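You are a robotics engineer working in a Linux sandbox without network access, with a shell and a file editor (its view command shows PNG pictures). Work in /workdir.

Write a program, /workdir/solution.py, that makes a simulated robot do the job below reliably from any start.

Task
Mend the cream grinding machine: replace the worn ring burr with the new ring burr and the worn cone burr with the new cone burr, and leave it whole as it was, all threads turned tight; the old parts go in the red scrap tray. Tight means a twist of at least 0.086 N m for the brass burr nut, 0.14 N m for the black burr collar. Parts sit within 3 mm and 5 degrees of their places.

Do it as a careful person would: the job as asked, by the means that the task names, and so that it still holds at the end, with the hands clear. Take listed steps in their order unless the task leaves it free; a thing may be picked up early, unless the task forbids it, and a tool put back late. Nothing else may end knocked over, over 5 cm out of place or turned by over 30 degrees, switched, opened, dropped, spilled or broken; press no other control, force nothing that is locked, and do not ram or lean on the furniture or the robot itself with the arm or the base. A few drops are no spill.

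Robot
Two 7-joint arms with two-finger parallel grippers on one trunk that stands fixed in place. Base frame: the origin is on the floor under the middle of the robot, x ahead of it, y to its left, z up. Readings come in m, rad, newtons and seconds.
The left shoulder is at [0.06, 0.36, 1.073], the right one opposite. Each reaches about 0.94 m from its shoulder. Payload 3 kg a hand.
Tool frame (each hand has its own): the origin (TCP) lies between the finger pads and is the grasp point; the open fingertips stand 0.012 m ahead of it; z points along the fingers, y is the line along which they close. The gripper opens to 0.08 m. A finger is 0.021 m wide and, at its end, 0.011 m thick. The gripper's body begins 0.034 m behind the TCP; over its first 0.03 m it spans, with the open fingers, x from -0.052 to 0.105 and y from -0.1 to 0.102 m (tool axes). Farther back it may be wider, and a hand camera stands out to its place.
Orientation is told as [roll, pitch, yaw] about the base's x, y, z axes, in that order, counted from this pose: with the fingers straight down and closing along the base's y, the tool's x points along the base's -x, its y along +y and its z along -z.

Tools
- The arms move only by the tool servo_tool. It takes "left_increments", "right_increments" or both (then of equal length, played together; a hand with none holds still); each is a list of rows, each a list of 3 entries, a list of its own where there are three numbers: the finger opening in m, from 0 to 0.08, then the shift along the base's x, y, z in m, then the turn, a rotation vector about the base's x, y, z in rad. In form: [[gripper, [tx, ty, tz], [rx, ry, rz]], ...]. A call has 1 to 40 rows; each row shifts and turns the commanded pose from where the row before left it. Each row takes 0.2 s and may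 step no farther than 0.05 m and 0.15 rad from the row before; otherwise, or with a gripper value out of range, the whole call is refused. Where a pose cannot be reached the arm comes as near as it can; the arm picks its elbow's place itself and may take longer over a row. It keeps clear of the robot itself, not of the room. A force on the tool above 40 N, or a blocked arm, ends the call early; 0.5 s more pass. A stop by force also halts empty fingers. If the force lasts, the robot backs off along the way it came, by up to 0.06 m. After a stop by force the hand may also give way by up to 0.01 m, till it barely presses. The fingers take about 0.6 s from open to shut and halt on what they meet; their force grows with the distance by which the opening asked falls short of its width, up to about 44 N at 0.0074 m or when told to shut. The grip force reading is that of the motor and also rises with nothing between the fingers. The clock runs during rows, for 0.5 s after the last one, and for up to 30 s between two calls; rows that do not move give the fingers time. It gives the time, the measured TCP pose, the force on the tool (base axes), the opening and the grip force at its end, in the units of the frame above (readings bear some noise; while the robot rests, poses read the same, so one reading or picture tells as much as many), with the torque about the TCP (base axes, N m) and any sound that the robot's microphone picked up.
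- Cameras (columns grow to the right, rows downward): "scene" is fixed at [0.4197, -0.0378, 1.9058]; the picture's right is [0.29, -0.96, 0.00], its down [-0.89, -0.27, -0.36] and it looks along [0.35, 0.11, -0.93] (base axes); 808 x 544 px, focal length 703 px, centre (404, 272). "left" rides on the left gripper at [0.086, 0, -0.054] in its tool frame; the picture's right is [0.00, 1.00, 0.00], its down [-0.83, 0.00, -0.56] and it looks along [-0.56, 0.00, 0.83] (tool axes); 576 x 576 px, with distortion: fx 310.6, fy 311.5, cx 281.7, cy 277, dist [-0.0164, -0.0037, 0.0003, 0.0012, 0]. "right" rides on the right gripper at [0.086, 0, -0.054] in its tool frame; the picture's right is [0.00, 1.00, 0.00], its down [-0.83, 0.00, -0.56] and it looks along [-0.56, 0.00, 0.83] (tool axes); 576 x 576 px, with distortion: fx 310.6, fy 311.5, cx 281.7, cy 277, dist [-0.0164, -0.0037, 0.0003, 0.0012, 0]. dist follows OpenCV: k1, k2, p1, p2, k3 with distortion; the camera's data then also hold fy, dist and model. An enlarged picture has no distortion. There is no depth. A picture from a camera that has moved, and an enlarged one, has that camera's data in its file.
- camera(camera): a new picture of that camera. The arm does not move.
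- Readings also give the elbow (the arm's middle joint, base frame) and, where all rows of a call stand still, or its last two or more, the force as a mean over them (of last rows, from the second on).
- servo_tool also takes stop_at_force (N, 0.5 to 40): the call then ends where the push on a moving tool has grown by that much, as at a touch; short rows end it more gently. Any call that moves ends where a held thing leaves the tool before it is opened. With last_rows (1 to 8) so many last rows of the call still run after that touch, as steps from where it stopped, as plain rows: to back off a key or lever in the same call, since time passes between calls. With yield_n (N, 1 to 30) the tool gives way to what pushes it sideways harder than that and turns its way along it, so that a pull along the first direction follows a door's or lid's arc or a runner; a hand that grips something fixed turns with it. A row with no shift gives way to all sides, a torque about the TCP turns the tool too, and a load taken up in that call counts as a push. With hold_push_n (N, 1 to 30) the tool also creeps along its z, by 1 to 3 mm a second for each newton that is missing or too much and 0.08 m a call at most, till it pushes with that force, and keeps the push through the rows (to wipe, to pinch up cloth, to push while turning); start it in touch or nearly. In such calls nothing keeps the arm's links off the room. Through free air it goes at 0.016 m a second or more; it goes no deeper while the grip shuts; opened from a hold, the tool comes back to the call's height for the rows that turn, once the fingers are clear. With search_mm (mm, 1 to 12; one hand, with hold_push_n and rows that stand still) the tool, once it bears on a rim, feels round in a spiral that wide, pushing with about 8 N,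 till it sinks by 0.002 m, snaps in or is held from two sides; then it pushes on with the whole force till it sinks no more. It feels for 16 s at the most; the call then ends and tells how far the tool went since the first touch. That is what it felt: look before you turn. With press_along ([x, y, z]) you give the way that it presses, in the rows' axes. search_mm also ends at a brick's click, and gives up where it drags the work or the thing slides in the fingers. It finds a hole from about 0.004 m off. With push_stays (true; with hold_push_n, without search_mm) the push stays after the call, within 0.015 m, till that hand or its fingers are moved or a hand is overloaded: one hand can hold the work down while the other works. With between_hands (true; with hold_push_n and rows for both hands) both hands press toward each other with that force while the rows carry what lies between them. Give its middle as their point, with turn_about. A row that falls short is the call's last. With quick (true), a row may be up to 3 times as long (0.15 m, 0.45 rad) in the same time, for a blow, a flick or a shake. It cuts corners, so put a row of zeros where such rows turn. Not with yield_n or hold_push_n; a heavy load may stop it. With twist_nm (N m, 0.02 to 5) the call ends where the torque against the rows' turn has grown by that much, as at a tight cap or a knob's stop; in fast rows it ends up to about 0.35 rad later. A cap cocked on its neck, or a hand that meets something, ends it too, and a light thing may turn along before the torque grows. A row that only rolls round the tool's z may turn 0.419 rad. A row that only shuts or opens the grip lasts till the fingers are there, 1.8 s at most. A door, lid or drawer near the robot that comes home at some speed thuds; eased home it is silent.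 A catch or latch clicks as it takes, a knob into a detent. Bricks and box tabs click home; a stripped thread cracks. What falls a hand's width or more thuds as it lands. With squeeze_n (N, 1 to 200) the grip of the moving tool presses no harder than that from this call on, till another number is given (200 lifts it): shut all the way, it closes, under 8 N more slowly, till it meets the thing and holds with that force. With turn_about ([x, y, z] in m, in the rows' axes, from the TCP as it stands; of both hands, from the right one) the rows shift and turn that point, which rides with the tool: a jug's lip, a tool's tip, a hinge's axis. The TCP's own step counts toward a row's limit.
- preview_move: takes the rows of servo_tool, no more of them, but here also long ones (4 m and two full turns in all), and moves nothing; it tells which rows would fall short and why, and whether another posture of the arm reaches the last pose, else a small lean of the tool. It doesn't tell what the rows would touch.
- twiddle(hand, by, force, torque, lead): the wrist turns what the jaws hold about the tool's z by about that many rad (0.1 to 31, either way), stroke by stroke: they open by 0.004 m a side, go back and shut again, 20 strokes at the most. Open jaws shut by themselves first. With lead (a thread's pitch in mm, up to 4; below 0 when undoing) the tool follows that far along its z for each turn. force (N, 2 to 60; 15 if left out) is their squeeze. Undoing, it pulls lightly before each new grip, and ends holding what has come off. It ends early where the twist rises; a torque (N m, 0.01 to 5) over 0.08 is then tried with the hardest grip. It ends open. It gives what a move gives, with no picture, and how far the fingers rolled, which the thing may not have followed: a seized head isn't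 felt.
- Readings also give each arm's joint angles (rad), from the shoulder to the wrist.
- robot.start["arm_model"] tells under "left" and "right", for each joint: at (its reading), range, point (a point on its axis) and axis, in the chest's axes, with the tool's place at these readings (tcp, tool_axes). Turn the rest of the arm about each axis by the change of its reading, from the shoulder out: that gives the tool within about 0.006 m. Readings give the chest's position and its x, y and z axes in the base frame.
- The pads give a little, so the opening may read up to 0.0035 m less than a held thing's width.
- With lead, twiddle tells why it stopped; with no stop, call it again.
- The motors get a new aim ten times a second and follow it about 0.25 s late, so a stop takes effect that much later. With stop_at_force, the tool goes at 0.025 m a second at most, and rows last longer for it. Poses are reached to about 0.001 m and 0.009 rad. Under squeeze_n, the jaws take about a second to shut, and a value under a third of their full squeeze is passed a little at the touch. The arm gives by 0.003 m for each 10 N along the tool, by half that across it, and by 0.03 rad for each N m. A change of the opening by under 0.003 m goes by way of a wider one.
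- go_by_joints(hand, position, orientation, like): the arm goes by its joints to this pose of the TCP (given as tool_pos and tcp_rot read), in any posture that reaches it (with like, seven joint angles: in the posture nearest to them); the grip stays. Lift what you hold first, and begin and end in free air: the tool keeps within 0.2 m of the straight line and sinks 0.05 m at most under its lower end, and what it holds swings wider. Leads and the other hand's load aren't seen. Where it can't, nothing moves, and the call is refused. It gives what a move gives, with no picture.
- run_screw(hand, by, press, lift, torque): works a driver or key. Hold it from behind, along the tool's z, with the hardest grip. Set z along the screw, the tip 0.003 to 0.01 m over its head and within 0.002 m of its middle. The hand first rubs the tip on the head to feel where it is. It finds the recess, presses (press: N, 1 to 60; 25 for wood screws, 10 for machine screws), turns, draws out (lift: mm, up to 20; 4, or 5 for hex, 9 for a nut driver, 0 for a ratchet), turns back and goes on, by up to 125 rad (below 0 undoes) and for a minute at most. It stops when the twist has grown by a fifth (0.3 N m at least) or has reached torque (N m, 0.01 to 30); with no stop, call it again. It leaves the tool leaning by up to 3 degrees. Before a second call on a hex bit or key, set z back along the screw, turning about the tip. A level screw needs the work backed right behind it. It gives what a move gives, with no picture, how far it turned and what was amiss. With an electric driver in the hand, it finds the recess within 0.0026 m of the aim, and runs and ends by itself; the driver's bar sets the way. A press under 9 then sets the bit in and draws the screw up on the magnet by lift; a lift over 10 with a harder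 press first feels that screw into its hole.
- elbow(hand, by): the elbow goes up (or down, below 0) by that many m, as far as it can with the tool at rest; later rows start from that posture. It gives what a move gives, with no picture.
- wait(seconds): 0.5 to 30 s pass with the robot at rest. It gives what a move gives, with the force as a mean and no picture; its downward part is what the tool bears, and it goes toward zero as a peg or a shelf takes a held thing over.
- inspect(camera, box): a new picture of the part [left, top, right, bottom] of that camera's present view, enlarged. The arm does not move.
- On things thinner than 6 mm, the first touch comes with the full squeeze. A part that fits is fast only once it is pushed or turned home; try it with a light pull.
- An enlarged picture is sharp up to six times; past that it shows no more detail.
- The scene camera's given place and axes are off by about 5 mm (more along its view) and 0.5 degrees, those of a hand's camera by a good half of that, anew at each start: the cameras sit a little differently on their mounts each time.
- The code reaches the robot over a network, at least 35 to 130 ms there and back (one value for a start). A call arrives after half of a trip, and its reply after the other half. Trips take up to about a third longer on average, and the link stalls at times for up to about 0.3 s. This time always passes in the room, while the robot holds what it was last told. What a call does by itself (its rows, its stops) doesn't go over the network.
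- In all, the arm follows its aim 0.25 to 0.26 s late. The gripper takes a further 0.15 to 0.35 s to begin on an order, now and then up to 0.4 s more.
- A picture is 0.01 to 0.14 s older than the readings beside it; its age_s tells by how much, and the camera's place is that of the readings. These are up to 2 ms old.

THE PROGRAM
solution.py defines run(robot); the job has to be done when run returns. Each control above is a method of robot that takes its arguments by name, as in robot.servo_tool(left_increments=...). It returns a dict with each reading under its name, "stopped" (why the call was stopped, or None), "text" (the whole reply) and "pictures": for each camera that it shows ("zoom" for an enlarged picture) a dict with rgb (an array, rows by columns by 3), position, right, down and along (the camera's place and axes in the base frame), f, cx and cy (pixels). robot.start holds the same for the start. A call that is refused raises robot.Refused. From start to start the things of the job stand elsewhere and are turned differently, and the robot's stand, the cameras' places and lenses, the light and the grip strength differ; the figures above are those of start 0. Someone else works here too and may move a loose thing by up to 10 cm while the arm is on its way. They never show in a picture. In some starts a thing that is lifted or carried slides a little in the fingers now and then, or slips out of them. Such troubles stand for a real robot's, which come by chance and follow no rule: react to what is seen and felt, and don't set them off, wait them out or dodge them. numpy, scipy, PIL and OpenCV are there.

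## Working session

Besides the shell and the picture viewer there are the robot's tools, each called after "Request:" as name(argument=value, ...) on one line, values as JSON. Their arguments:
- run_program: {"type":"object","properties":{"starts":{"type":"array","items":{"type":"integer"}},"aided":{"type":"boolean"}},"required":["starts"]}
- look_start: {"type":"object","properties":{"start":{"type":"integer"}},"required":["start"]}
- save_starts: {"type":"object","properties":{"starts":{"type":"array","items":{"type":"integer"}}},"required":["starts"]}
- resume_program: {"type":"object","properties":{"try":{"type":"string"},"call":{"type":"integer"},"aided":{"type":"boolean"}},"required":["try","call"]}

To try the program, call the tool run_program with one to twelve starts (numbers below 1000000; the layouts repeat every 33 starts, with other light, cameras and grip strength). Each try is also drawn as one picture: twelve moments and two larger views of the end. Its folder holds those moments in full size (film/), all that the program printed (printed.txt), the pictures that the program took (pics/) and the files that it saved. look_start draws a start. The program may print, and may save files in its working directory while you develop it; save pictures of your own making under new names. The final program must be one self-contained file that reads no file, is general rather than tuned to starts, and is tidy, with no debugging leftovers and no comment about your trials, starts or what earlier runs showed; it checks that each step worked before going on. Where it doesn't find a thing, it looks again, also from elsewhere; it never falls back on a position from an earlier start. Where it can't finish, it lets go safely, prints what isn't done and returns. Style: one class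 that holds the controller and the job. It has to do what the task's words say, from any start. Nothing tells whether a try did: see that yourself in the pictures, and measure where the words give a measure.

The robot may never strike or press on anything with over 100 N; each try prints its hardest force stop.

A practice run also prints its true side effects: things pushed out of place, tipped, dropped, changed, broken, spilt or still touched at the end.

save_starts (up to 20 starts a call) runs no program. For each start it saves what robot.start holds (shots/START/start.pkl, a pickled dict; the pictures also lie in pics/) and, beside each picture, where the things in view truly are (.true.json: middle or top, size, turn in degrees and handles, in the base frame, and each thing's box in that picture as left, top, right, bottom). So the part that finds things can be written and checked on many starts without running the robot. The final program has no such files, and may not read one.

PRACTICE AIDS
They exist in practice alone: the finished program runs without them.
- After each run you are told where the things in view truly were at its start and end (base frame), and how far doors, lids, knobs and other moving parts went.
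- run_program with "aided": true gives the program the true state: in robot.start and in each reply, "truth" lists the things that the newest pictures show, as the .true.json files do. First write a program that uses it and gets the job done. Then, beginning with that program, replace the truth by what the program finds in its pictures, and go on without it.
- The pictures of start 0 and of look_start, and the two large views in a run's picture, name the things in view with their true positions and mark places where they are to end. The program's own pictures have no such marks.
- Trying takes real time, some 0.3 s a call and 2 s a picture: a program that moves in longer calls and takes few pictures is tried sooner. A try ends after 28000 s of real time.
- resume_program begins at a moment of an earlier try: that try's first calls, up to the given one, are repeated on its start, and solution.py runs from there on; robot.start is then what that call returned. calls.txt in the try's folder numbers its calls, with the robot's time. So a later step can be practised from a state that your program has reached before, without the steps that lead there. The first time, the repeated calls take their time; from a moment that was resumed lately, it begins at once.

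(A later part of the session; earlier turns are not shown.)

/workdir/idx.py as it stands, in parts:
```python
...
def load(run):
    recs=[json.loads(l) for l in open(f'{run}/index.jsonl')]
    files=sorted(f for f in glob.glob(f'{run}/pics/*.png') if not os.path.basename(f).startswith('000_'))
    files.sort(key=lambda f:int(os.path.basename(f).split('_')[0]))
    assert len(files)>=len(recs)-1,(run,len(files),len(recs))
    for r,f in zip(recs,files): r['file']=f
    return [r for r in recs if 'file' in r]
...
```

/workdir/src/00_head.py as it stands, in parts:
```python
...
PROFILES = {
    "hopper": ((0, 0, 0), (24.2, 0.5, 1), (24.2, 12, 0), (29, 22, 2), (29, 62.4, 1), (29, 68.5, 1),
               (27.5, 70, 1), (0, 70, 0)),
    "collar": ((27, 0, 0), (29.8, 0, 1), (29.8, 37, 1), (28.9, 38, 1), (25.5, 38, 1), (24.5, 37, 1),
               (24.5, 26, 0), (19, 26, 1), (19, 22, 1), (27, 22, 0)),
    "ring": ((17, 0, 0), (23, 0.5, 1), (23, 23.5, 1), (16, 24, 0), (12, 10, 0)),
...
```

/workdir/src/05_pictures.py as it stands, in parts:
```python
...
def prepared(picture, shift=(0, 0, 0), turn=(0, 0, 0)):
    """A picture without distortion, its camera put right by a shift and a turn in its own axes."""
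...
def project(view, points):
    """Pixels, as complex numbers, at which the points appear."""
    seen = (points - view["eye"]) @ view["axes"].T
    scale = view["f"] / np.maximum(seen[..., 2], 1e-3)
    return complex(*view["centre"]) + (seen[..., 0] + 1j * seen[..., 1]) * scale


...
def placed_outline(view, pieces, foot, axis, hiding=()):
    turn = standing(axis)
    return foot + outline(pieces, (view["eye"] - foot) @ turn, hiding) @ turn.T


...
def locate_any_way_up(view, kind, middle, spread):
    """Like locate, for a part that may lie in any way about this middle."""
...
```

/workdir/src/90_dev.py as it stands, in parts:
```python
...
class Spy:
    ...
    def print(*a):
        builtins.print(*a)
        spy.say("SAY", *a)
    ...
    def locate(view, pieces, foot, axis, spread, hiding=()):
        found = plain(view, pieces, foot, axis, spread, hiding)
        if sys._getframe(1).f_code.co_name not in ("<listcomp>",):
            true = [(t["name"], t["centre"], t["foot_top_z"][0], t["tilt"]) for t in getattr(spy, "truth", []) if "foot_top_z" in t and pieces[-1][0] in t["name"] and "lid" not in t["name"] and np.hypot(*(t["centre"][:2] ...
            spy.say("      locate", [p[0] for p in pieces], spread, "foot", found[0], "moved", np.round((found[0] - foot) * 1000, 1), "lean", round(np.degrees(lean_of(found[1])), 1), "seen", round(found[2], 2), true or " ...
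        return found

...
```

```bash
cd /workdir && cat src/40_job.py src/90_dev.py
```

```text
    # ------------------------------------------------------------------ threads

    def roll(self, hand, angle, pitch, rate=0.35, **options):
        """Turn about the shaft (anticlockwise above 0) and follow the thread."""
        goal = self.aim[hand] + [0, 0, pitch * angle / (2 * np.pi), 0, 0, angle]
        return self.travel(hand, goal, turn=rate, **options)

    def regrip(self, hand, name, yaw, squeeze=30):
        """Let go of a threaded part, turn the hand back and grip again."""
        self.release(hand)
        self.roll(hand, yaw - self.aim[hand][5], 0.0, rate=0.41)
        self.trim(hand, np.r_[self.machine[:2], self.measured(hand)[2], 0, 0, yaw], 0.0007)
        return self.grip(hand, name, squeeze)

    def comes_free(self, hand):
        """Pull lightly. True if the part follows; otherwise the hand is back where it was."""
        before = self.aim[hand]
        if not self.feel(hand, 0.006, force=5.0, speed=0.008) and self.force(hand)[2] > -4.0:
            return True
        self.travel(hand, before, speed=0.02)
        return False

    def unscrew(self, hand, name):
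        """Undo the gripped part. True once it is off its thread and still held."""
        shape = shape_of(name)
        low, high = self.turns_of(hand, self.machine, 2)
        self.roll(hand, 0.7, shape["pitch"], rate=0.1, settle=0)
        for _ in range(2 * shape["turns"] + 3):
            self.roll(hand, high - self.aim[hand][5], shape["pitch"])
            if not self.holds(hand, name):
                return False
            if self.comes_free(hand):
                return True
            if not self.regrip(hand, name, low):
                return False
        return False

    def screw_down(self, hand, name):
        """Run the gripped part, which rests on its thread, down and tighten it."""
        shape = shape_of(name)
        low, high = self.turns_of(hand, self.machine, 2)
        self.travel(hand, raised(self.aim[hand], -0.001), speed=0.005)
        for stroke in range(2 * shape["turns"] + 3):
            stop = self.roll(hand, low - self.aim[hand][5], shape["pitch"], rate=0.3,
                             twist_nm=0.6 * shape["twists"][-1])
            if stroke == 0 and self.comes_free(hand):
                return False
            if not self.regrip(hand, name, high, 200 if stop else 30):
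                return False
            if stop and self.tighten(hand, name):
                return True
        return False

    def tighten(self, hand, name):
        """Turn on slowly till the twist is there. True if it was felt on two fresh grips."""
        shape = shape_of(name)
        start = self.aim[hand][5]
        for twist in shape["twists"]:
            for _ in range(2):
                stop = self.roll(hand, -0.8, shape["pitch"], rate=0.03, twist_nm=twist)
                self.regrip(hand, name, start, 200)
                if "torque" not in (stop or ""):
                    break
            else:
                print(f"the {name} holds against a twist of {twist} N m")
                return True
        return False

    # ------------------------------------------------------------------ handling the parts

    def take(self, hand, name, foot, axis):
        """Note that the hand has a part; the pads have centred it."""
        pose = self.measured(hand)
        foot, axis = np.array([foot - pose[:3], axis]) @ tool_axes(pose) * (1, 0, 1)
        self.held[hand], self.in_hand[hand] = name, (foot, axis / np.linalg.norm(axis))
        self.loose.pop(name, None)
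        self.perched.pop(name, None)
        if name == "hopper":
            self.hopper_yaw -= pose[5]

    def feel_down(self, hand, name, pose):
        """From over a part, feel down to this pose. True if nothing was in the way."""
        shape = shape_of(name)
        self.home_in(hand, np.r_[pose[:2], self.aim[hand][2], pose[3:]], 0.001)
        for height in (shape["height"] - shape["grip"] + FINGER_TIP + 0.006, 0.0):
            if self.feel(hand, pose[2] + height - self.measured(hand)[2], force=4.0, speed=0.025):
                return False
            self.trim(hand, raised(pose, height), 0.0008)
        return True

    def back_up(self, hand):
        self.travel(hand, self.within_reach(hand, raised(self.aim[hand], 0.06)), 0.06, settle=2)

    def close_on(self, hand, name, pose, squeeze=30):
        """From over a part, feel down to this pose and grip. True if the fingers have it."""
        opening = min(shape_of(name)["width"] + 0.02, 0.08)
        self.opening[hand] = opening
        if self.feel_down(hand, name, pose):
            if self.grip(hand, name, squeeze):
                return True
            self.set_fingers(hand, opening)
        self.back_up(hand)
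        return False

    def lift_off(self, hand, name):
        """Take the topmost part off the machine, so that it hangs in the hand above it."""
        shape = shape_of(name)
        threaded = "pitch" in shape
        if name in self.fitted:
            self.place_machine(hand)
            self.fitted.remove(name)
            self.perched[name] = raised(self.machine, shape["seat"])
        yaw = self.turns_of(hand, self.machine, 2)[0] if threaded else self.azimuth(hand, self.machine)
        pose = np.r_[raised(self.perched[name], shape["grip"]), 0, 0, yaw]
        self.set_fingers(hand, shape["width"] + 0.02)
        if not self.go(hand, self.within_reach(hand, raised(pose, 0.05))) \
                or not self.close_on(hand, name, pose, 200 if threaded else 30):
            return
        top = self.machine[2] + shape["clear"] + shape["grip"] + 0.012
        if (threaded and not self.unscrew(hand, name)) \
                or self.feel(hand, top - self.aim[hand][2], force=12.0, speed=0.025):
            self.set_fingers(hand, shape["width"] + 0.02)
            self.feel(hand, top - self.aim[hand][2], force=12.0, speed=0.025)
            return
        self.take(hand, name, raised(self.measured(hand)[:3], -shape["grip"]), UP)

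    def approach(self, hand, name, plan, opening):
        """Go over a loose part and look at it again. Gives the planned pose, or None."""
        self.set_fingers(hand, max(opening, 0.05))
        for _ in range(3):
            option = plan(hand, name)
            foot, axis = self.loose[name]
            if option is None or not self.go(hand, raised(option[1], 0.06)) \
                    or not self.look_at(hand, name, foot, axis, 0.004):
                return None
            moved, tilted = np.array(self.loose[name]) - (foot, axis)
            pose = option[1] + np.r_[moved, 0, 0, 0]
            if np.linalg.norm(moved) < 0.005 and np.linalg.norm(tilted) < 0.1 \
                    and min(self.room(hand, pose, opening, name)[0], self.reach(hand, pose)) > 0:
                return pose
        return None

    def pick(self, hand, name):
        """Pick a loose part up, unless it is no longer where it was."""
        pose = self.approach(hand, name, self.pick_pose, shape_of(name)["width"] + 0.02)
        if pose is not None and self.close_on(hand, name, pose):
            self.take(hand, name, *self.loose[name])
            self.travel(hand, raised(self.aim[hand], 0.03), speed=0.06)

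    def drag(self, hand, name):
        """Take a hollow part that no hand gets round by its wall, and out into the open."""
        pose = self.approach(hand, name, self.wall_pose, WALL_OPENING)
        shift = None if pose is None else self.drag_way(hand, name, pose)
        if shift is None:
            return
        self.set_fingers(hand, WALL_OPENING)
        if self.feel_down(hand, name, pose):
            self.set_fingers(hand, 0.0, squeeze_n=10)
            goal = self.aim[hand] + np.r_[shift, 0, 0, 0]
            self.travel(hand, [raised(self.aim[hand], 0.003), raised(goal, 0.003), goal], 0.025,
                        stop_at_force=8.0)
            self.set_fingers(hand, WALL_OPENING + 0.004)
            shift = (self.measured(hand) - pose)[:3] * (1, 1, 0)
            self.loose[name] = (self.loose[name][0] + shift, UP)
        self.back_up(hand)

    def set_down(self, hand, name, pose):
        """Lower the held part in this pose till it stands, and let go. True if it came to that."""
        if not self.go(hand, raised(pose, 0.04)):
            return False
        foot, axis = self.look_in_hand(hand, name)
        shift = (pose[:3] - foot - axis * shape_of(name)["height"] / 2) * (1, 1, 0)
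        drop = surface(name, foot, axis)[:, 2].min() - self.ground(pose[:3])
        self.travel(hand, self.within_reach(hand, self.aim[hand] + np.r_[shift, 0, 0, 0]), speed=0.06)
        start = self.measured(hand)[2]
        self.feel(hand, -drop - 0.012, speed=0.015)
        if not self.holds(hand, name):
            return False
        if start - self.measured(hand)[2] < drop - 0.008:
            print(f"something is in the way of the {name}")
            self.blocked.append(raised(self.aim[hand][:3], -FINGER_TIP))
            self.back_up(hand)
            return False
        self.loose[name] = (np.r_[pose[:2], self.ground(pose[:3])], UP)
        self.release(hand)
        self.back_up(hand)
        return True

    def fit(self, hand, name):
        """Put the held part on the machine. It stays in the hand if it will not go on."""
        shape = shape_of(name)
        threaded = "pitch" in shape
        pose = np.r_[raised(self.machine, shape["clear"] + shape["grip"]), 0, 0,
                     self.azimuth(hand, self.machine)]
        if self.righting_pitches(hand)[0] or not self.go(hand, raised(pose, 0.018)) \
                or lean_of(self.look_in_hand(hand, name)[1]) > 0.07:
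            return
        yaws = self.turns_of(hand, self.machine, 100)
        if threaded:
            pose[5] = yaws[-1]
        elif name == "hopper":
            pose[5] = yaws[np.argmax(np.cos(yaws + self.hopper_yaw))]
        self.roll(hand, pose[5] - self.aim[hand][5], 0.0, rate=0.25)
        pose[:3] = raised(self.machine, shape["clear"]) - tool_axes(pose) @ self.in_hand[hand][0]
        self.home_in(hand, raised(pose, 0.002), 0.0004)
        home = pose[2] - shape["clear"] + shape["seat"] + shape.get("pitch", 0) * shape.get("turns", 0)
        for attempt in range(4):
            self.feel(hand, home - 0.008 - self.aim[hand][2], force=5.0)
            if self.holds(hand, name) and self.measured(hand)[2] > home + 0.002:
                home = self.measured(hand)[2] - self.look_in_hand(hand, name)[0][2] \
                    + self.machine[2] + shape["seat"] + shape.get("pitch", 0) * shape.get("turns", 0)
            short = self.measured(hand)[2] - home
            if not self.holds(hand, name) or short < 0.002 or attempt == 3:
                break
            self.feel_round(hand, 3)
        if self.holds(hand, name) and short > 0.003:
            self.feel(hand, pose[2] + 0.015 - self.aim[hand][2], force=15.0, speed=0.025)
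            if self.holds(hand, name) and self.measured(hand)[2] > pose[2]:
                return
        secured = not threaded or (self.holds(hand, name) and self.screw_down(hand, name))
        self.release(hand)
        self.back_up(hand)
        self.find_on_machine(hand, name, secured)

    def where(self, name):
        if name in self.fitted:
            return "machine"
        if name in self.perched:
            return "shaft"
        if name not in self.loose:
            return None
        if self.loose[name][0][2] > self.machine[2] + 0.09:
            return "housing"
        return "tray" if self.in_tray(name) else "board"

    def find(self, hand, name):
        """After an attempt to move a part, see where it is now."""
        if self.where(name) in ("board", "tray") \
                and self.look_at(hand, name, *self.loose[name], 0.004):
            return
        near = self.loose.pop(name)[0] if name in self.loose else self.measured(hand)[:3]
        if np.hypot(*(near - self.machine)[:2]) > 0.07 or not self.find_on_machine(hand, name):
            self.search(name, np.r_[near[:2], self.ground(near)])

    def fetch(self, name, goal, takers):
        """Try to get a part into a hand, if possible that of a taker. Gives the hand."""
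        if self.where(name) in ("machine", "shaft"):
            hand = self.fitters()[-1]
            self.lift_off(hand, name)
            return hand
        for plan, act in ((self.pick_pose, self.pick), (self.wall_pose, self.drag)):
            options = {hand: plan(hand, name) for hand in HANDS}
            merits = {hand: option[0] + 0.01 * (hand in takers)
                      - 0.02 * abs(option[1][1] - self.shoulder[hand][1])
                      for hand, option in options.items() if option}
            if merits:
                hand = max(merits, key=merits.get)
                if goal == "machine" and hand in takers:
                    self.place_machine(hand)
                act(hand, name)
                return hand
        raise RuntimeError(f"neither hand can get at the {name}")

    def put_down(self, hand, takers, scrap=False):
        """Set the held part into the tray if it is scrap and can be, or else on the board."""
        name = self.held[hand]
        for _ in range(4):
            if not self.holds(hand, name):
                print(f"the {name} slipped out of the {hand} hand")
                self.release(hand)
                return
            pose = self.tray_pose(hand, name) if scrap else None
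            pose = self.free_spot(hand, name, takers) if pose is None else pose
            if pose is not None and self.set_down(hand, name, pose):
                return
        raise RuntimeError(f"there is no room to set the {name} down")

    def bring(self, name, goal):
        """Get a part to the "board", the "tray" or the "machine", whatever happens on the way."""
        takers = ["right"] if goal == "tray" else self.fitters()
        for _ in range(10):
            if self.where(name) == goal:
                return
            hand = self.fetch(name, goal, takers)
            if self.held[hand] and goal == "machine" and hand in takers:
                self.fit(hand, name)
                if self.where(name):
                    continue
            if self.held[hand]:
                self.put_down(hand, takers, goal == "tray" and hand in takers)
            self.find(hand, name)
            if self.blocked:
                self.take_stock()
        if self.where(name) != goal:
            raise RuntimeError(f"the {name} did not get to the {goal}")

    def undone(self):
        goals = {"worn ring": "tray", "worn cone": "tray", **dict.fromkeys(NEW_BUILD, "machine")}
        return {name: goal for name, goal in goals.items() if self.where(name) != goal}

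    def mend(self):
        self.survey()
        if not self.fitters():
            raise RuntimeError("the machine is out of reach")
        for name in reversed(OLD_BUILD):
            self.bring(name, "tray" if name.startswith("worn") else "board")
        for name in NEW_BUILD:
            self.bring(name, "machine")
        self.take_stock()
        for name, goal in self.undone().items():
            self.bring(name, goal)

    def withdraw(self, hand):
        """Let go safely of what the hand may hold, and take it clear of the work."""
        try:
            if self.held[hand]:
                self.put_down(hand, [hand])
        except RuntimeError:
            self.feel(hand, self.machine[2] - self.aim[hand][2], speed=0.02)
        if self.opening[hand] == 0:
            self.release(hand)
            self.back_up(hand)
        if not self.go(hand, self.rest[hand]):
            self.back_up(hand)
            self.go(hand, self.rest[hand])

    def run(self):
        try:
            self.mend()
        except (RuntimeError, self.robot.Refused) as trouble:
            print("stopped:", trouble)
        if self.machine is not None:
            for hand in sorted(HANDS, key=lambda hand: self.held[hand] is None):
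                self.withdraw(hand)
        missing = [f"the {name} to the {goal}" for name, goal in self.undone().items()]
        print("not done: " + ", ".join(missing) if missing else "the machine is mended")


import json, sys, traceback, builtins, time


class Spy:
    """Development only: logs every call."""
    def __init__(self, robot):
        self.r, self.start, self.Refused, self.job, self.n, self.pics = robot, robot.start, robot.Refused, None, 0, 0
        self.log = open("log.txt", "w")
        self.cpu = time.process_time()

    def say(self, *a):
        self.log.write(" ".join(str(x) for x in a) + "\n")
        self.log.flush()

    def __getattr__(self, method):
        def call(**k):
            spent = time.process_time() - self.cpu
            r = getattr(self.r, method)(**k)
            self.cpu = time.process_time()
            self.n += 1
            job = self.job
            frames = [f for f in traceback.extract_stack()[:-1] if f.name not in ("run", "<module>", "servo", "travel", "<genexpr>", "<listcomp>", "wrapped")]
            names = [f.name for f in frames]
            where = ">".join(names[names.index("bring") + 1:] if "bring" in names else names[-3:])
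            cpu = f" cpu{spent:.1f}" if spent > 1.5 else ""
            if r.get("pictures"):
                job.now.update(r)
                for cam, p in r["pictures"].items():
                    h = k.get("camera")
                    meta = {a: (b.tolist() if hasattr(b, "tolist") else b) for a, b in p.items() if a != "rgb"}
                    rec = dict(k=self.pics, call=self.n, tag=where, hand=h, kind=cam, meta=meta, truth=r.get("truth"),
                               pose=job.measured(h).tolist() if h != "scene" else None, width=job.now.get(str(h) + "_width"),
                               build=list(job.fitted), held=dict(job.held), mount=np.array(job.mount_error[h]).tolist(),
                               machine=None if job.machine is None else job.machine.tolist(), tint=job.board_tint[h].tolist() if h in job.board_tint else None)
                    with open("index.jsonl", "a") as f:
                        f.write(json.dumps(rec) + "\n")
                    self.pics += 1
                    self.truth = r.get("truth") or []
                    self.say(f"  #{self.n} PIC {self.pics - 1} {h} {cam} {where}{cpu}")
            elif method == "servo_tool":
                h = "left" if "left_increments" in k else "right"
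                rows = k[h + "_increments"]
                goal = job.aim[h][:3] + np.sum([x[1] for x in rows], 0)
                opts = {a: b for a, b in k.items() if "increments" not in a}
                extra = [l for l in r["text"].split("\n") if not l.startswith(("time", "left_", "right_", "chest", "left joints", "right joints", "stops so far"))]
                err = np.round((np.array(r[h + "_tool_pos"]) - goal) * 1000, 1).tolist()
                self.say(f"  #{self.n} {r['time']} {where} {h[0]} n{len(rows)} p{r[h + '_tool_pos']} e{err} r{r[h + '_tcp_rot']} F{r.get(h + '_mean force') or r[h + '_ft_force']} T{r[h + '_torque'][2]} E{np.round(r[h + '_elbow'], 2).tolist()} w{r[h + '_width']} g{r[h + '_grasp_force']} {opts or ''} {' | '.join(e[:260] for e in extra)}{cpu}")
            return r
        return call


def run(robot):
    global print, locate
    spy = Spy(robot)
    job = BurrChange(spy)
    spy.job = job
    np.set_printoptions(precision=4, suppress=True, linewidth=200)

    def print(*a):
        builtins.print(*a)
        spy.say("SAY", *a)
    plain = locate

    def locate(view, pieces, foot, axis, spread, hiding=()):
        found = plain(view, pieces, foot, axis, spread, hiding)
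        if sys._getframe(1).f_code.co_name not in ("<listcomp>",):
            true = [(t["name"], t["centre"], t["foot_top_z"][0], t["tilt"]) for t in getattr(spy, "truth", []) if "foot_top_z" in t and pieces[-1][0] in t["name"] and "lid" not in t["name"] and np.hypot(*(t["centre"][:2] - found[0][:2])) < 0.05]
            spy.say("      locate", [p[0] for p in pieces], spread, "foot", found[0], "moved", np.round((found[0] - foot) * 1000, 1), "lean", round(np.degrees(lean_of(found[1])), 1), "seen", round(found[2], 2), true or "")
        return found

    def trace(name):
        inner = getattr(job, name)

        def wrapped(*a, **k):
            if name in ("bring", "fit", "pick", "drag", "lift_off", "search", "set_down"):
                spy.say("BEGIN", name, *a)
            out = inner(*a, **k)
            if name not in ("bring", "fit", "pick", "drag", "lift_off", "set_down"):
                spy.say("    ->", name, [x for x in a if isinstance(x, str)], out, *([job.machine, job.machine_yaw, job.board, job.board_yaw, job.tray, job.tray_yaw, job.loose, job.mount_error] if name == "survey" else []))
            return out
        setattr(job, name, wrapped)
    for name in "bring fit pick drag lift_off search set_down look_at spot_part spot_tray has_colour find_on_machine survey calibrate place_machine".split():
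        trace(name)
    try:
        job.run()
    except Exception:
        print(traceback.format_exc())
```

```bash
cd /workdir && sh build.sh && cat ed.py lg.sh c.sh pv.py idx.py my.py plantest.py && ls runs | tail -30
```

```text
def sub(p, a, b, n=1):
    s=open(p).read(); assert s.count(a)>=1,(p,a); assert n==0 or s.count(a)==n,(p,a,s.count(a)); open(p,'w').write(s.replace(a,b))
def swap(p, start, end, new):
    s=open(p).read(); a=s.index(start); b=s.index(end,a+1) if end else len(s); open(p,'w').write(s[:a]+new+s[b:])
H,P,M,L,E,J,D=['src/'+f for f in('00_head.py','05_pictures.py','10_motion.py','20_plan.py','30_see.py','40_job.py','90_dev.py')]
#!/bin/bash
# lg.sh run-glob  from-pattern  nlines  [all]
f=$(ls -d runs/$1 | tail -1)/log.txt
if [ -n "$4" ]; then grep -m1 -A100000 -- "$2" $f; else grep -m1 -A100000 -- "$2" $f | grep -v "^  #[0-9]* [0-9.]* "; fi | sed "s/(0\.[0-9]*, 0\.[0-9]*, 0\.[0-9]*) foot/foot/; s/close_up//; s/ burr//g" | head -$3 | cut -c1-${W:-230}
#!/bin/bash
# c.sh run first last : compact log lines between two call numbers
f=$(ls -d runs/$1 | tail -1)/log.txt
awk -v a=$2 -v b=$3 '/^  #/{n=substr($1,2)+0} n>=a && n<=b' $f | sed -E "s/(fetch|put_down|lift_off|fit|set_down|pick|find)>([a-z_]+>[a-z_])/\2/; s/(fetch|put_down|lift_off|fit|set_down|pick|find)>([a-z_]+>[a-z_])/\2/; s/>set_fingers//; s/>close_up//; s/; the commanded pose is now the measured one//; s/the force on the tool changed by as much as was asked/F/; s/the torque grew by the amount asked/T/; s/stopped in row/row/; s/ \((left|right) hand\)//; s/\{.*\} //; s/, /,/g; s/\(0\.[0-9]*,0\.[0-9]*,0\.[0-9]*\) foot/foot/; s/ burr//g; s/^ +//" | cut -c1-${W:-200}
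# pv.py out cols size run:k run:k ...
import sys, glob, idx, cv2, numpy as np
out,cols,size=sys.argv[1],int(sys.argv[2]),int(sys.argv[3])
ims=[]
for a in sys.argv[4:]:
    run,ks=a.split(':'); run=sorted(glob.glob('runs/'+run))[-1]; recs=idx.load(run)
    for k in ks.split(','):
        r=recs[int(k)]; im=cv2.imread(r['file'])
        if r['hand']!='scene': im=im[::-1,::-1].copy()
        s=size/max(im.shape[:2]); im=cv2.resize(im,None,fx=s,fy=s,interpolation=cv2.INTER_AREA if s<1 else cv2.INTER_CUBIC)
        c=np.zeros((size,size,3),np.uint8); c[:im.shape[0],:im.shape[1]]=im[:size,:size]
        t=f"{run[5:].replace('start','')}:{k} {r['hand'][0]} {r['tag'].replace('>close_up','').split('>')[-1]}"
        cv2.putText(c,t,(4,14),0,0.45,(0,0,0),3); cv2.putText(c,t,(4,14),0,0.45,(0,255,255),1); ims.append(c)
while len(ims)%cols: ims.append(np.zeros_like(ims[0]))
cv2.imwrite(out,np.vstack([np.hstack(ims[i:i+cols]) for i in range(0,len(ims),cols)]))
import json, glob, os, numpy as np, cv2
def load(run):
    recs=[json.loads(l) for l in open(f'{run}/index.jsonl')]
    files=sorted(f for f in glob.glob(f'{run}/pics/*.png') if not os.path.basename(f).startswith('000_'))
    files.sort(key=lambda f:int(os.path.basename(f).split('_')[0]))
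    assert len(files)>=len(recs)-1,(run,len(files),len(recs))
    for r,f in zip(recs,files): r['file']=f
    return [r for r in recs if 'file' in r]
if __name__=='__main__':
    import sys
    for r in load(sys.argv[1]): print(r['k'],r['call'],r['hand'],r['tag'],r['file'].split('/')[-1])
import json,glob,sys
for run in sorted(glob.glob('runs/'+sys.argv[1])):
    out=[];last=None
    for l in open(run+'/index.jsonl'):
        r=json.loads(l)
        for t in r['truth'] or []:
            if t['name']=='cream grinding machine':
                v=(t['centre'][0],t['centre'][1],t['yaw'])
                if v!=last: out.append(f"#{r['call']}:{v}")
                last=v
    print(run[5:],' '.join(out).replace(', ',',')[:330])
import pickle, json, time, sys, numpy as np, solution as S
np.set_printoptions(precision=3,suppress=True,linewidth=200)
class R: Refused=Exception
TRUE = {"hopper": "bean hopper", "collar": "black burr collar", "new ring": "new ring burr", "new cone": "new cone burr"}
def setup(i):
    r=R(); r.start=pickle.load(open(f'shots/{i}/start.pkl','rb'))
    T={}
    for c in ['scene','left','right']:
        for t in json.load(open(f'shots/{i}/pics/000_{c}.true.json'))['things']: T[t['name']]=t
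    j=S.BurrChange(r)
    foot=lambda n: np.r_[T[TRUE[n]]['centre'][:2],T[TRUE[n]]['foot_top_z'][0]]
    j.machine=foot('collar')-0.114*S.UP; j.tray=np.array(T['scrap']['top'])-0.004*S.UP
    j.board=j.machine+(0.02,0,0)
    for n in('new ring','new cone'):
        t=T[TRUE[n]]
        if t['tilt']>3:
            a=np.radians(t['tilt']); axis=np.array([-np.sin(a),0,np.cos(a)])
            j.loose[n]=(np.array(t['centre'])-0.012*axis,axis)
        else: j.loose[n]=(foot(n),S.UP)
    return j
def hold(j,h,n):
    j.held[h]=n; j.in_hand[h]=(np.array([0,0,S.shape_of(n)['grip']]),np.array([0,0,-1.]))
if __name__=='__main__':
  for i in (map(int,sys.argv[1:]) if len(sys.argv)>1 else range(33)):
    j=setup(i)
    t0=time.time(); out=[]
    f=j.fitters(); h=f[-1]
    for n in reversed(S.OLD_BUILD):
        j.fitted.remove(n); hold(j,h,n)
        if n.startswith('worn'):
            if h!='right':
                p=j.free_spot(h,n,['right']); out.append(('stage',(p-np.r_[j.machine,0,0,0])[[0,1,5]].round(2).tolist()))
            hold(j,'right',n)
            p=j.tray_pose('right',n); ref=j.tray
        else: p=j.free_spot(h,n,f); ref=j.machine
        if p is None: out.append((n,None)); continue
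        j.loose[n]=(np.r_[p[:2],j.ground(p[:3])],S.UP); out.append((n,(p-np.r_[ref,0,0,0])[[0,1,3,4,5]].round(3).tolist()))
    o2=[]
    for n in S.NEW_BUILD:
        o={hh:j.pick_pose(hh,n) for hh in S.HANDS}
        o2.append((n,{k[0]:(round(float(v[0]),3),v[1][3:5].round(1).tolist()) for k,v in o.items() if v}))
        if not any(o[hh] for hh in f) and any(o.values()):
            hh=[k for k in o if o[k]][0]; hold(j,hh,n); p=j.free_spot(hh,n,f)
            j.loose[n]=(np.r_[p[:2],j.ground(p[:3])],S.UP)
            o={hh:j.pick_pose(hh,n) for hh in f}
            o2.append(('over',(p[:2]-j.machine[:2]).round(2).tolist(),{k[0]:(round(float(v[0]),3),v[1][3:5].round(1).tolist()) for k,v in o.items() if v}))
        j.loose.pop(n); j.fitted.append(n)
    print(i,j.machine[:2],f,f'{time.time()-t0:.1f}s',[o for o in out if o[0].startswith(("worn","stage")) or o[1] is None],'\n     ',[o for o in o2 if o[0] in('new cone','new ring','over') or not o[1]],flush=True)
015_start100
015_start101
015_start103
015_start104
015_start105
015_start111
015_start114
015_start117
015_start126
015_start129
015_start131
015_start99
016_start7
017_start101
017_start111
017_start114
017_start117
017_start120
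017_start131
017_start133
017_start138
017_start142
017_start153
017_start159
017_start162
018_start10
019_start120
019_start21
019_start54
019_start87
```

```bash
cd /workdir && grep -n "PIC 2[0-4]\|locate\|->" runs/017_start114/log.txt | tail -22 | cut -c1-260
```

```text
182:    -> look_at ['right', 'collar'] True
188:      locate ['seat', 'shaft', 'cone', 'nut', 'ring'] (0.0015, 0.0003, 0.0001) foot [0.7137 0.0107 0.7524] moved [-0.1 -0.1 -0. ] lean 0.0 seen 0.83 [('worn ring burr', [0.714, 0.01, 0.876], 0.864, 0)]
189:    -> place_machine ['right'] True
204:      locate ['ring'] (0.002, 0.003, 0.05) foot [ 0.8067 -0.2709  0.7965] moved [ 0.5 -0.5 -0.2] lean 0.3 seen 0.95 [('worn ring burr', [0.806, -0.27, 0.808], 0.796, 0)]
210:      locate ['ring'] (0.004, 0.002, 0.05) foot [ 0.8109 -0.2725  0.756 ] moved [ 4.6 -1.1 -0.4] lean 0.1 seen 0.99 [('worn ring burr', [0.811, -0.272, 0.768], 0.756, 0)]
211:    -> has_colour ['worn ring'] True
212:      locate ['ring'] (0.002, 0.0005, 0.001) foot [ 0.8109 -0.2726  0.7561] moved [ 0.  -0.  -0.4] lean 0.0 seen 0.99 [('worn ring burr', [0.811, -0.272, 0.768], 0.756, 0)]
213:    -> look_at ['right', 'worn ring'] True
219:      locate ['seat', 'shaft', 'cone', 'nut'] (0.0015, 0.0003, 0.0001) foot [0.7136 0.0109 0.7525] moved [-0.2  0.2  0. ] lean 0.0 seen 0.85 [('brass burr nut', [0.713, 0.01, 0.899], 0.891, 0)]
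220:    -> place_machine ['right'] True
283:      locate ['nut'] (0.002, 0.003, 0.05) foot [ 0.8048 -0.1067  0.7922] moved [-0.6  1.8 -0.3] lean 0.4 seen 0.91 [('brass burr nut', [0.805, -0.108, 0.8], 0.792, 0)]
289:      locate ['nut'] (0.004, 0.002, 0.05) foot [ 0.8056 -0.111   0.752 ] moved [ 0.2 -1.4 -0.4] lean 0.9 seen 0.93 [('brass burr nut', [0.806, -0.112, 0.76], 0.752, 0)]
290:    -> has_colour ['nut'] True
291:      locate ['nut'] (0.002, 0.0005, 0.001) foot [ 0.8057 -0.1116  0.7524] moved [ 0.1 -0.5  0. ] lean 0.0 seen 0.9 [('brass burr nut', [0.806, -0.112, 0.76], 0.752, 0)]
292:    -> look_at ['right', 'nut'] True
298:      locate ['seat', 'shaft', 'cone'] (0.0015, 0.0003, 0.0001) foot [0.7138 0.0106 0.7525] moved [ 0.2 -0.2  0. ] lean 0.0 seen 0.81 [('worn cone burr', [0.714, 0.01, 0.879], 0.867, 0)]
299:    -> place_machine ['right'] True
314:      locate ['cone'] (0.002, 0.003, 0.05) foot [ 0.8074 -0.2071  0.7955] moved [ 0.1  1.  -1.6] lean 0.1 seen 0.95 [('worn cone burr', [0.807, -0.208, 0.807], 0.795, 0)]
320:      locate ['cone'] (0.004, 0.002, 0.05) foot [ 0.8082 -0.21    0.7569] moved [ 0.7 -1.5  0.5] lean 1.0 seen 0.84 [('worn cone burr', [0.808, -0.21, 0.768], 0.756, 0)]
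321:    -> has_colour ['worn cone'] True
322:      locate ['cone'] (0.002, 0.0005, 0.001) foot [ 0.8082 -0.2094  0.7566] moved [0.  0.6 0.1] lean 0.0 seen 0.81 [('worn cone burr', [0.808, -0.21, 0.768], 0.756, 0)]
323:    -> look_at ['right', 'worn cone'] True
```

```bash
cd /workdir && sed -n '20,75p' runs/017_start114/log.txt | grep -v "^  #[0-9]* [0-9.]* " | cut -c1-260; tail -8 runs/017_start114/log.txt | cut -c1-200; python3 pv.py v.png 3 420 017_start114:21,22,23
```

```text
  #13 PIC 7 left zoom survey>calibrate>close_up
      locate ['collar', 'hopper'] (0.005, 0.005, 0.0001) foot [0.7162 0.0095 0.7521] moved [1.8 1.1 0.6] lean 0.0 seen 0.94 [('bean hopper', [0.713, 0.01, 0.923], 0.892, 0)]
      locate ['collar', 'hopper'] (0.003, 0.003, 0.0001) foot [0.7162 0.0095 0.7521] moved [ 0.  0. -0.] lean 0.0 seen 0.94 [('bean hopper', [0.713, 0.01, 0.923], 0.892, 0)]
  #15 PIC 8 left zoom survey>calibrate>close_up
      locate ['collar', 'hopper'] (0.005, 0.005, 0.0001) foot [0.715  0.0106 0.7528] moved [-1.1  1.1  0.7] lean 0.0 seen 0.92 [('bean hopper', [0.713, 0.01, 0.923], 0.892, 0)]
      locate ['collar', 'hopper'] (0.003, 0.003, 0.0001) foot [0.715  0.0106 0.7528] moved [-0.  0.  0.] lean 0.0 seen 0.92 [('bean hopper', [0.713, 0.01, 0.923], 0.892, 0)]
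  #17 PIC 9 left zoom survey>calibrate>close_up
      locate ['collar', 'hopper'] (0.005, 0.005, 0.0001) foot [0.7137 0.0118 0.7513] moved [-1.4  1.2 -1.5] lean 0.0 seen 0.91 [('bean hopper', [0.713, 0.01, 0.923], 0.892, 0)]
      locate ['collar', 'hopper'] (0.003, 0.003, 0.0001) foot [0.7137 0.0118 0.7513] moved [ 0. -0. -0.] lean 0.0 seen 0.91 [('bean hopper', [0.713, 0.01, 0.923], 0.892, 0)]
  #19 PIC 10 left zoom survey>calibrate>close_up
      locate ['collar', 'hopper'] (0.005, 0.005, 0.0001) foot [0.7138 0.0121 0.753 ] moved [0.1 0.3 1.7] lean 0.0 seen 0.92 [('bean hopper', [0.713, 0.01, 0.923], 0.892, 0)]
      locate ['collar', 'hopper'] (0.003, 0.003, 0.0001) foot [0.7138 0.0121 0.753 ] moved [-0. -0.  0.] lean 0.0 seen 0.92 [('bean hopper', [0.713, 0.01, 0.923], 0.892, 0)]
    -> calibrate ['left'] [0.7134 0.0104 0.7526]
  #21 PIC 11 left left mend>survey>picture
  #24 PIC 12 right zoom survey>calibrate>close_up
      locate ['collar', 'hopper'] (0.01, 0.01, 0.0001) foot [0.7146 0.0094 0.7536] moved [ 1.2 -1.   1. ] lean 0.0 seen 0.95 [('bean hopper', [0.713, 0.01, 0.923], 0.892, 0)]
      locate ['collar', 'hopper'] (0.003, 0.003, 0.0001) foot [0.7146 0.0094 0.7536] moved [-0. -0.  0.] lean 0.0 seen 0.95 [('bean hopper', [0.713, 0.01, 0.923], 0.892, 0)]
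  #26 PIC 13 right zoom survey>calibrate>close_up
      locate ['collar', 'hopper'] (0.005, 0.005, 0.0001) foot [0.7124 0.0105 0.7524] moved [-2.2  1.1 -1.1] lean 0.0 seen 0.95 [('bean hopper', [0.713, 0.01, 0.923], 0.892, 0)]
      locate ['collar', 'hopper'] (0.003, 0.003, 0.0001) foot [0.7124 0.0105 0.7524] moved [-0.  0.  0.] lean 0.0 seen 0.95 [('bean hopper', [0.713, 0.01, 0.923], 0.892, 0)]
  #28 PIC 14 right zoom survey>calibrate>close_up
      locate ['collar', 'hopper'] (0.005, 0.005, 0.0001) foot [0.7134 0.0089 0.7531] moved [ 1.  -1.6  0.7] lean 0.0 seen 0.95 [('bean hopper', [0.713, 0.01, 0.923], 0.892, 0)]
      locate ['collar', 'hopper'] (0.003, 0.003, 0.0001) foot [0.7134 0.0089 0.7531] moved [ 0. -0. -0.] lean 0.0 seen 0.95 [('bean hopper', [0.713, 0.01, 0.923], 0.892, 0)]
  #30 PIC 15 right zoom survey>calibrate>close_up
      locate ['collar', 'hopper'] (0.005, 0.005, 0.0001) foot [0.7133 0.0087 0.753 ] moved [-0.2 -0.2 -0.2] lean 0.0 seen 0.92 [('bean hopper', [0.713, 0.01, 0.923], 0.892, 0)]
      locate ['collar', 'hopper'] (0.003, 0.003, 0.0001) foot [0.7133 0.0087 0.753 ] moved [-0. -0. -0.] lean 0.0 seen 0.92 [('bean hopper', [0.713, 0.01, 0.923], 0.892, 0)]
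  #32 PIC 16 right zoom survey>calibrate>close_up
      locate ['collar', 'hopper'] (0.005, 0.005, 0.0001) foot [0.7144 0.0097 0.7533] moved [1.2 1.  0.4] lean 0.0 seen 0.96 [('bean hopper', [0.713, 0.01, 0.923], 0.892, 0)]
      locate ['collar', 'hopper'] (0.003, 0.003, 0.0001) foot [0.7144 0.0097 0.7533] moved [ 0.  0. -0.] lean 0.0 seen 0.96 [('bean hopper', [0.713, 0.01, 0.923], 0.892, 0)]
  #34 PIC 17 right zoom survey>calibrate>close_up
      locate ['collar', 'hopper'] (0.005, 0.005, 0.0001) foot [0.7146 0.01   0.7535] moved [0.2 0.3 0.2] lean 0.0 seen 0.9 [('bean hopper', [0.713, 0.01, 0.923], 0.892, 0)]
      locate ['collar', 'hopper'] (0.003, 0.003, 0.0001) foot [0.7146 0.01   0.7535] moved [0. 0. 0.] lean 0.0 seen 0.9 [('bean hopper', [0.713, 0.01, 0.923], 0.892, 0)]
  #36 PIC 18 right zoom survey>calibrate>close_up
      locate ['collar', 'hopper'] (0.005, 0.005, 0.0001) foot [0.7146 0.0104 0.7533] moved [-0.   0.4 -0.2] lean 0.0 seen 0.95 [('bean hopper', [0.713, 0.01, 0.923], 0.892, 0)]
      locate ['collar', 'hopper'] (0.003, 0.003, 0.0001) foot [0.7146 0.0104 0.7533] moved [-0.  0. -0.] lean 0.0 seen 0.95 [('bean hopper', [0.713, 0.01, 0.923], 0.892, 0)]
    -> calibrate ['right'] [0.7135 0.0103 0.7523]
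  #38 PIC 19 right right mend>survey>picture
    -> spot_tray [] True
BEGIN search new ring
  #41 PIC 20 left left search>spot_part>picture
  #42 PIC 21 left zoom spot_part>look_at>close_up
    -> has_colour ['worn cone'] True
      locate ['cone'] (0.002, 0.0005, 0.001) foot [ 0.8082 -0.2094  0.7566] moved [0.  0.6 0.1] lean 0.0 seen 0.81 [('worn cone burr', [0.808, -0.21, 0.768], 0.756, 0)]
    -> look_at ['right', 'worn cone'] True
BEGIN bring new cone machine
SAY stopped: neither hand can get at the new cone
  #213 379.1 _run_code>withdraw>go l n2 p[0.4197, 0.4105, 1.1048] e[-0.4, 0.4, 1.6] r[-0.002, 0.0, -0.003] F[0.02, -0.07, 0.05] T-0.03 E[-0.05, 0.39, 1.37] w0.0798 g0.0  
  #214 382.5 _run_code>withdraw>go r n14 p[0.4188, -0.4093, 1.103] e[-1.3, 0.6, -0.2] r[-0.002, 0.0, -0.012] F[-0.91, -0.13, 0.15] T0.02 E[-0.04, -0.29, 1.37] w0.0311 g0.1  
SAY not done: the new cone to the machine, the nut to the machine, the new ring to the machine, the collar to the machine, the hopper to the machine
```

View /workdir/v.png

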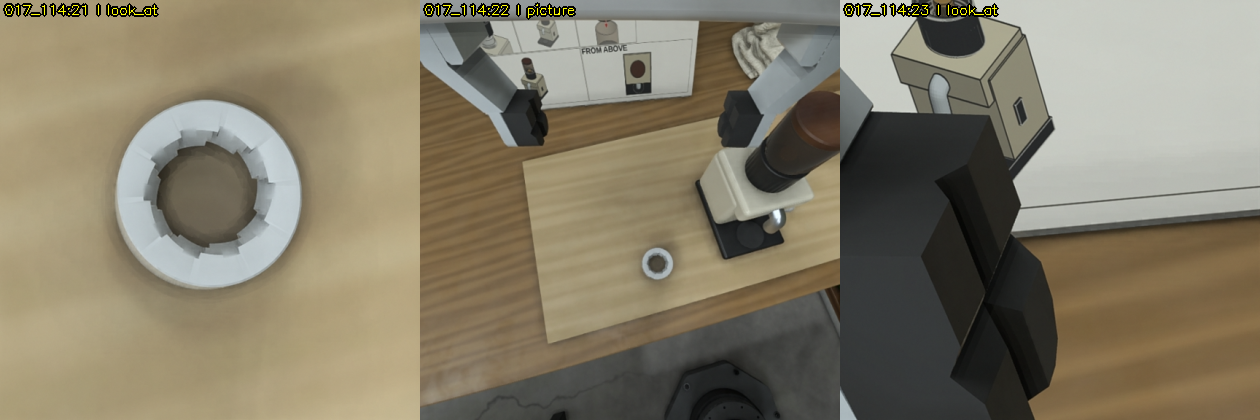

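```bash
cd /workdir && sed -n '76,95p' runs/017_start114/log.txt | cut -c1-260; cat t16.py | head -40
```

```text
      locate ['ring'] (0.006, 0.002, 0.05) foot [0.6476 0.1642 0.752 ] moved [ 0.7 -0.9 -0.5] lean 0.6 seen 1.0 [('new ring burr', [0.647, 0.165, 0.764], 0.752, 0)]
    -> has_colour ['new ring'] True
      locate ['ring'] (0.002, 0.0005, 0.001) foot [0.6475 0.1644 0.7522] moved [-0.1  0.2 -0.2] lean 0.0 seen 0.99 [('new ring burr', [0.647, 0.165, 0.764], 0.752, 0)]
    -> look_at ['left', 'new ring'] True
    -> spot_part ['left', 'new ring'] True
    -> search ['new ring'] None
BEGIN search new cone
  #43 62.0 viewpoints>look_over>go l n2 p[0.6902, 0.1895, 1.0408] e[-0.0, -2.6, 1.7] r[0.002, 0.3, -0.263] F[0.01, -0.39, 0.03] T0.0 E[0.29, 0.29, 1.29] w0.0798 g0.1  
  #44 PIC 22 left left search>spot_part>picture
  #45 PIC 23 left zoom spot_part>look_at>close_up
      locate ['cone'] (0.006, 0.002, 0.05) foot [1.0198 0.2823 0.7425] moved [13.8 -2.3  2. ] lean 3.0 seen 0.27 
    -> has_colour ['new cone'] True
      locate ['cone'] (0.002, 0.003, 0.09) foot [0.9989 0.2854 0.7482] moved [0.8 0.5 2.1] lean 45.9 seen 0.93 
      locate ['cone'] (0.002, 0.003, 0.09) foot [1.0026 0.2866 0.7446] moved [-0.1  0.1 -0.2] lean 45.9 seen 0.9 
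      locate ['cone'] (0.002, 0.003, 0.09) foot [1.0129 0.2886 0.7633] moved [1.  0.7 2.7] lean 132.6 seen 0.54 
      locate ['cone'] (0.002, 0.003, 0.09) foot [0.9938 0.2949 0.7485] moved [ 0.6 -3.8 -0.7] lean 97.0 seen 0.61 
      locate ['cone'] (0.002, 0.003, 0.09) foot [0.9961 0.3    0.749 ] moved [ 0.3 -0.4  0.5] lean 71.9 seen 0.38 
      locate ['cone'] (0.002, 0.003, 0.09) foot [1.0183 0.2957 0.7623] moved [ 2.5 -2.2  5.2] lean 95.8 seen 0.62 
      locate ['cone'] (0.002, 0.003, 0.09) foot [0.9851 0.276  0.7361] moved [-2.3 -2.7 -3.3] lean 43.9 seen 0.6 
      locate ['cone'] (0.002, 0.003, 0.09) foot [0.984  0.2784 0.7452] moved [-0.8  0.3 -1.1] lean 80.0 seen 0.28 
import plantest as P, solution as S, numpy as np, time
j=P.setup(21); j.fitted=['new cone','nut']; j.loose.pop('new cone')
for h in S.HANDS:
    t=time.time(); o=j.wall_pose(h,'new ring'); print(h,o and (round(o[0],4),o[1]),time.time()-t)
    if o: print(j.drag_way(h,'new ring',o[1]),time.time()-t)
```

```bash
cd /workdir && cat > off.py <<'E'
import idx, cv2, numpy as np, solution as S, glob
np.set_printoptions(precision=4,suppress=True,linewidth=200)
def view(run,k):
    r=idx.load(sorted(glob.glob('runs/'+run))[-1])[k]
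    p={a:(np.array(b) if isinstance(b,list) else b) for a,b in r['meta'].items()}
    p['rgb']=cv2.imread(r['file'])[...,::-1].copy()
    v=S.prepared(p,*np.array(r['mount'])); v['camera']=r['hand']
    return v,r
def draw(v,marks,name=None,col=(0,0,255),im=None):
    im=v['rgb'][...,::-1].copy() if im is None else im
    for q in S.project(v,marks[:,0]): cv2.circle(im,(int(q.real),int(q.imag)),2,col,-1)
    if name: cv2.imwrite(name,im[::-1,::-1])
    return im
E
cat > t20.py <<'E'
from off import *
v,r=view('017_start114',23)
f=S.locate_any_way_up(v,'cone',np.array([1.006,0.2846,0.7525]),0.006)
print(f, v['eye'])
m=S.placed_outline(v,[('cone',0.0)],f[0],f[1]); print(len(m))
draw(v,m,'v.png')
E
python3 t20.py
```

```text
(array([0.9989, 0.2852, 0.7482]), array([ 0.7105, -0.1068,  0.6955]), np.float64(0.9265246818148655)) [0.6247 0.2066 1.1183]
87
```

View /workdir/v.png

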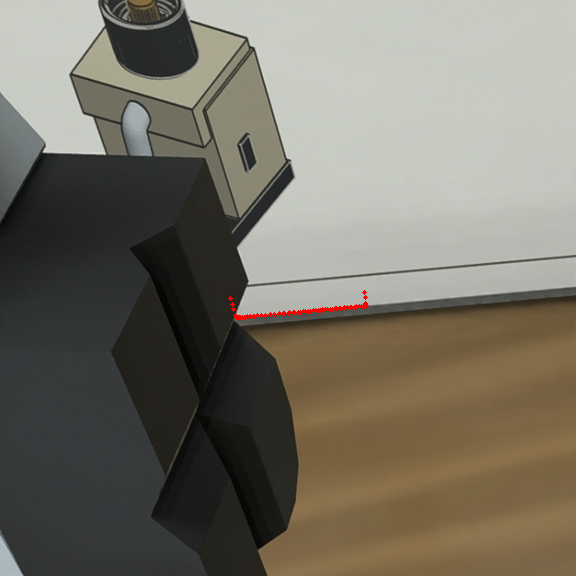

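```bash
cd /workdir && cat > t21.py <<'E'
from off import *
import glob
ims=[]
for run in ['017_start133','017_start111','017_start142']:
    recs=idx.load('runs/'+run)
    for r in recs:
        if r['kind']!='zoom' or not r['truth'] or len(ims)>=12: continue
        if not any(t in r['tag'] for t in('look_in_hand','spot_part','approach')): continue
        v,_=view(run,r['k'])
        for t in r['truth']:
            if 'cone' in t['name'] and 'foot_top_z' in t:
                c=np.array(t['centre']); q=S.project(v,c)
                if abs(q-(288+288j))<120 and len(ims)<12:
                    a=np.radians(t['tilt']); 
                    f=S.locate_any_way_up(v,'cone',c,0.003) if t['tilt']>5 else S.locate(v,[('cone',0.)],c-0.012*S.UP,S.UP,(0.002,0.002,0.05))
                    im=draw(v,S.placed_outline(v,[('cone',0.)],f[0],f[1]))
                    old=S.PROFILES['cone']; S.PROFILES['cone']=((4.4,0,0),(15.5,0,1),(15.8,4.2,2),(10,12,2),(9,24,2),(4.4,24,1))
                    im=draw(v,S.placed_outline(v,[('cone',0.)],f[0],f[1])[::2],im=im,col=(0,255,0)); S.PROFILES['cone']=old
                    ims.append(cv2.resize(im[::-1,::-1],(400,400))); print(run,r['k'],r['tag'],t['name'],t['tilt'],f[2])
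while len(ims)%4: ims.append(0*ims[0])
cv2.imwrite('v.png',np.vstack([np.hstack(ims[i:i+4]) for i in range(0,len(ims),4)]))
E
python3 t21.py
```

```text
017_start133 23 spot_part>look_at>close_up new cone burr 39 0.989247311827957
017_start133 37 put_down>set_down>look_in_hand>close_up worn cone burr 0 0.9284467210058237
017_start133 40 fetch>pick>approach>look_at>close_up new cone burr 38 0.9185967444011774
017_start133 41 fit>look_in_hand>close_up new cone burr 1 0.8561817384929075
017_start111 23 spot_part>look_at>close_up new cone burr 0 0.9665497977774377
017_start111 37 put_down>set_down>look_in_hand>close_up worn cone burr 0 0.931725164860208
017_start111 40 fetch>pick>approach>look_at>close_up new cone burr 0 0.929527546286285
017_start111 41 fit>look_in_hand>close_up new cone burr 0 0.8168386703056326
017_start142 23 spot_part>look_at>close_up new cone burr 0 0.992396928916402
017_start142 37 put_down>set_down>look_in_hand>close_up worn cone burr 0 0.8878761538337038
017_start142 40 fetch>pick>approach>look_at>close_up new cone burr 0 0.9113288506827868
017_start142 41 fit>look_in_hand>close_up new cone burr 0 0.8470726489699202
```

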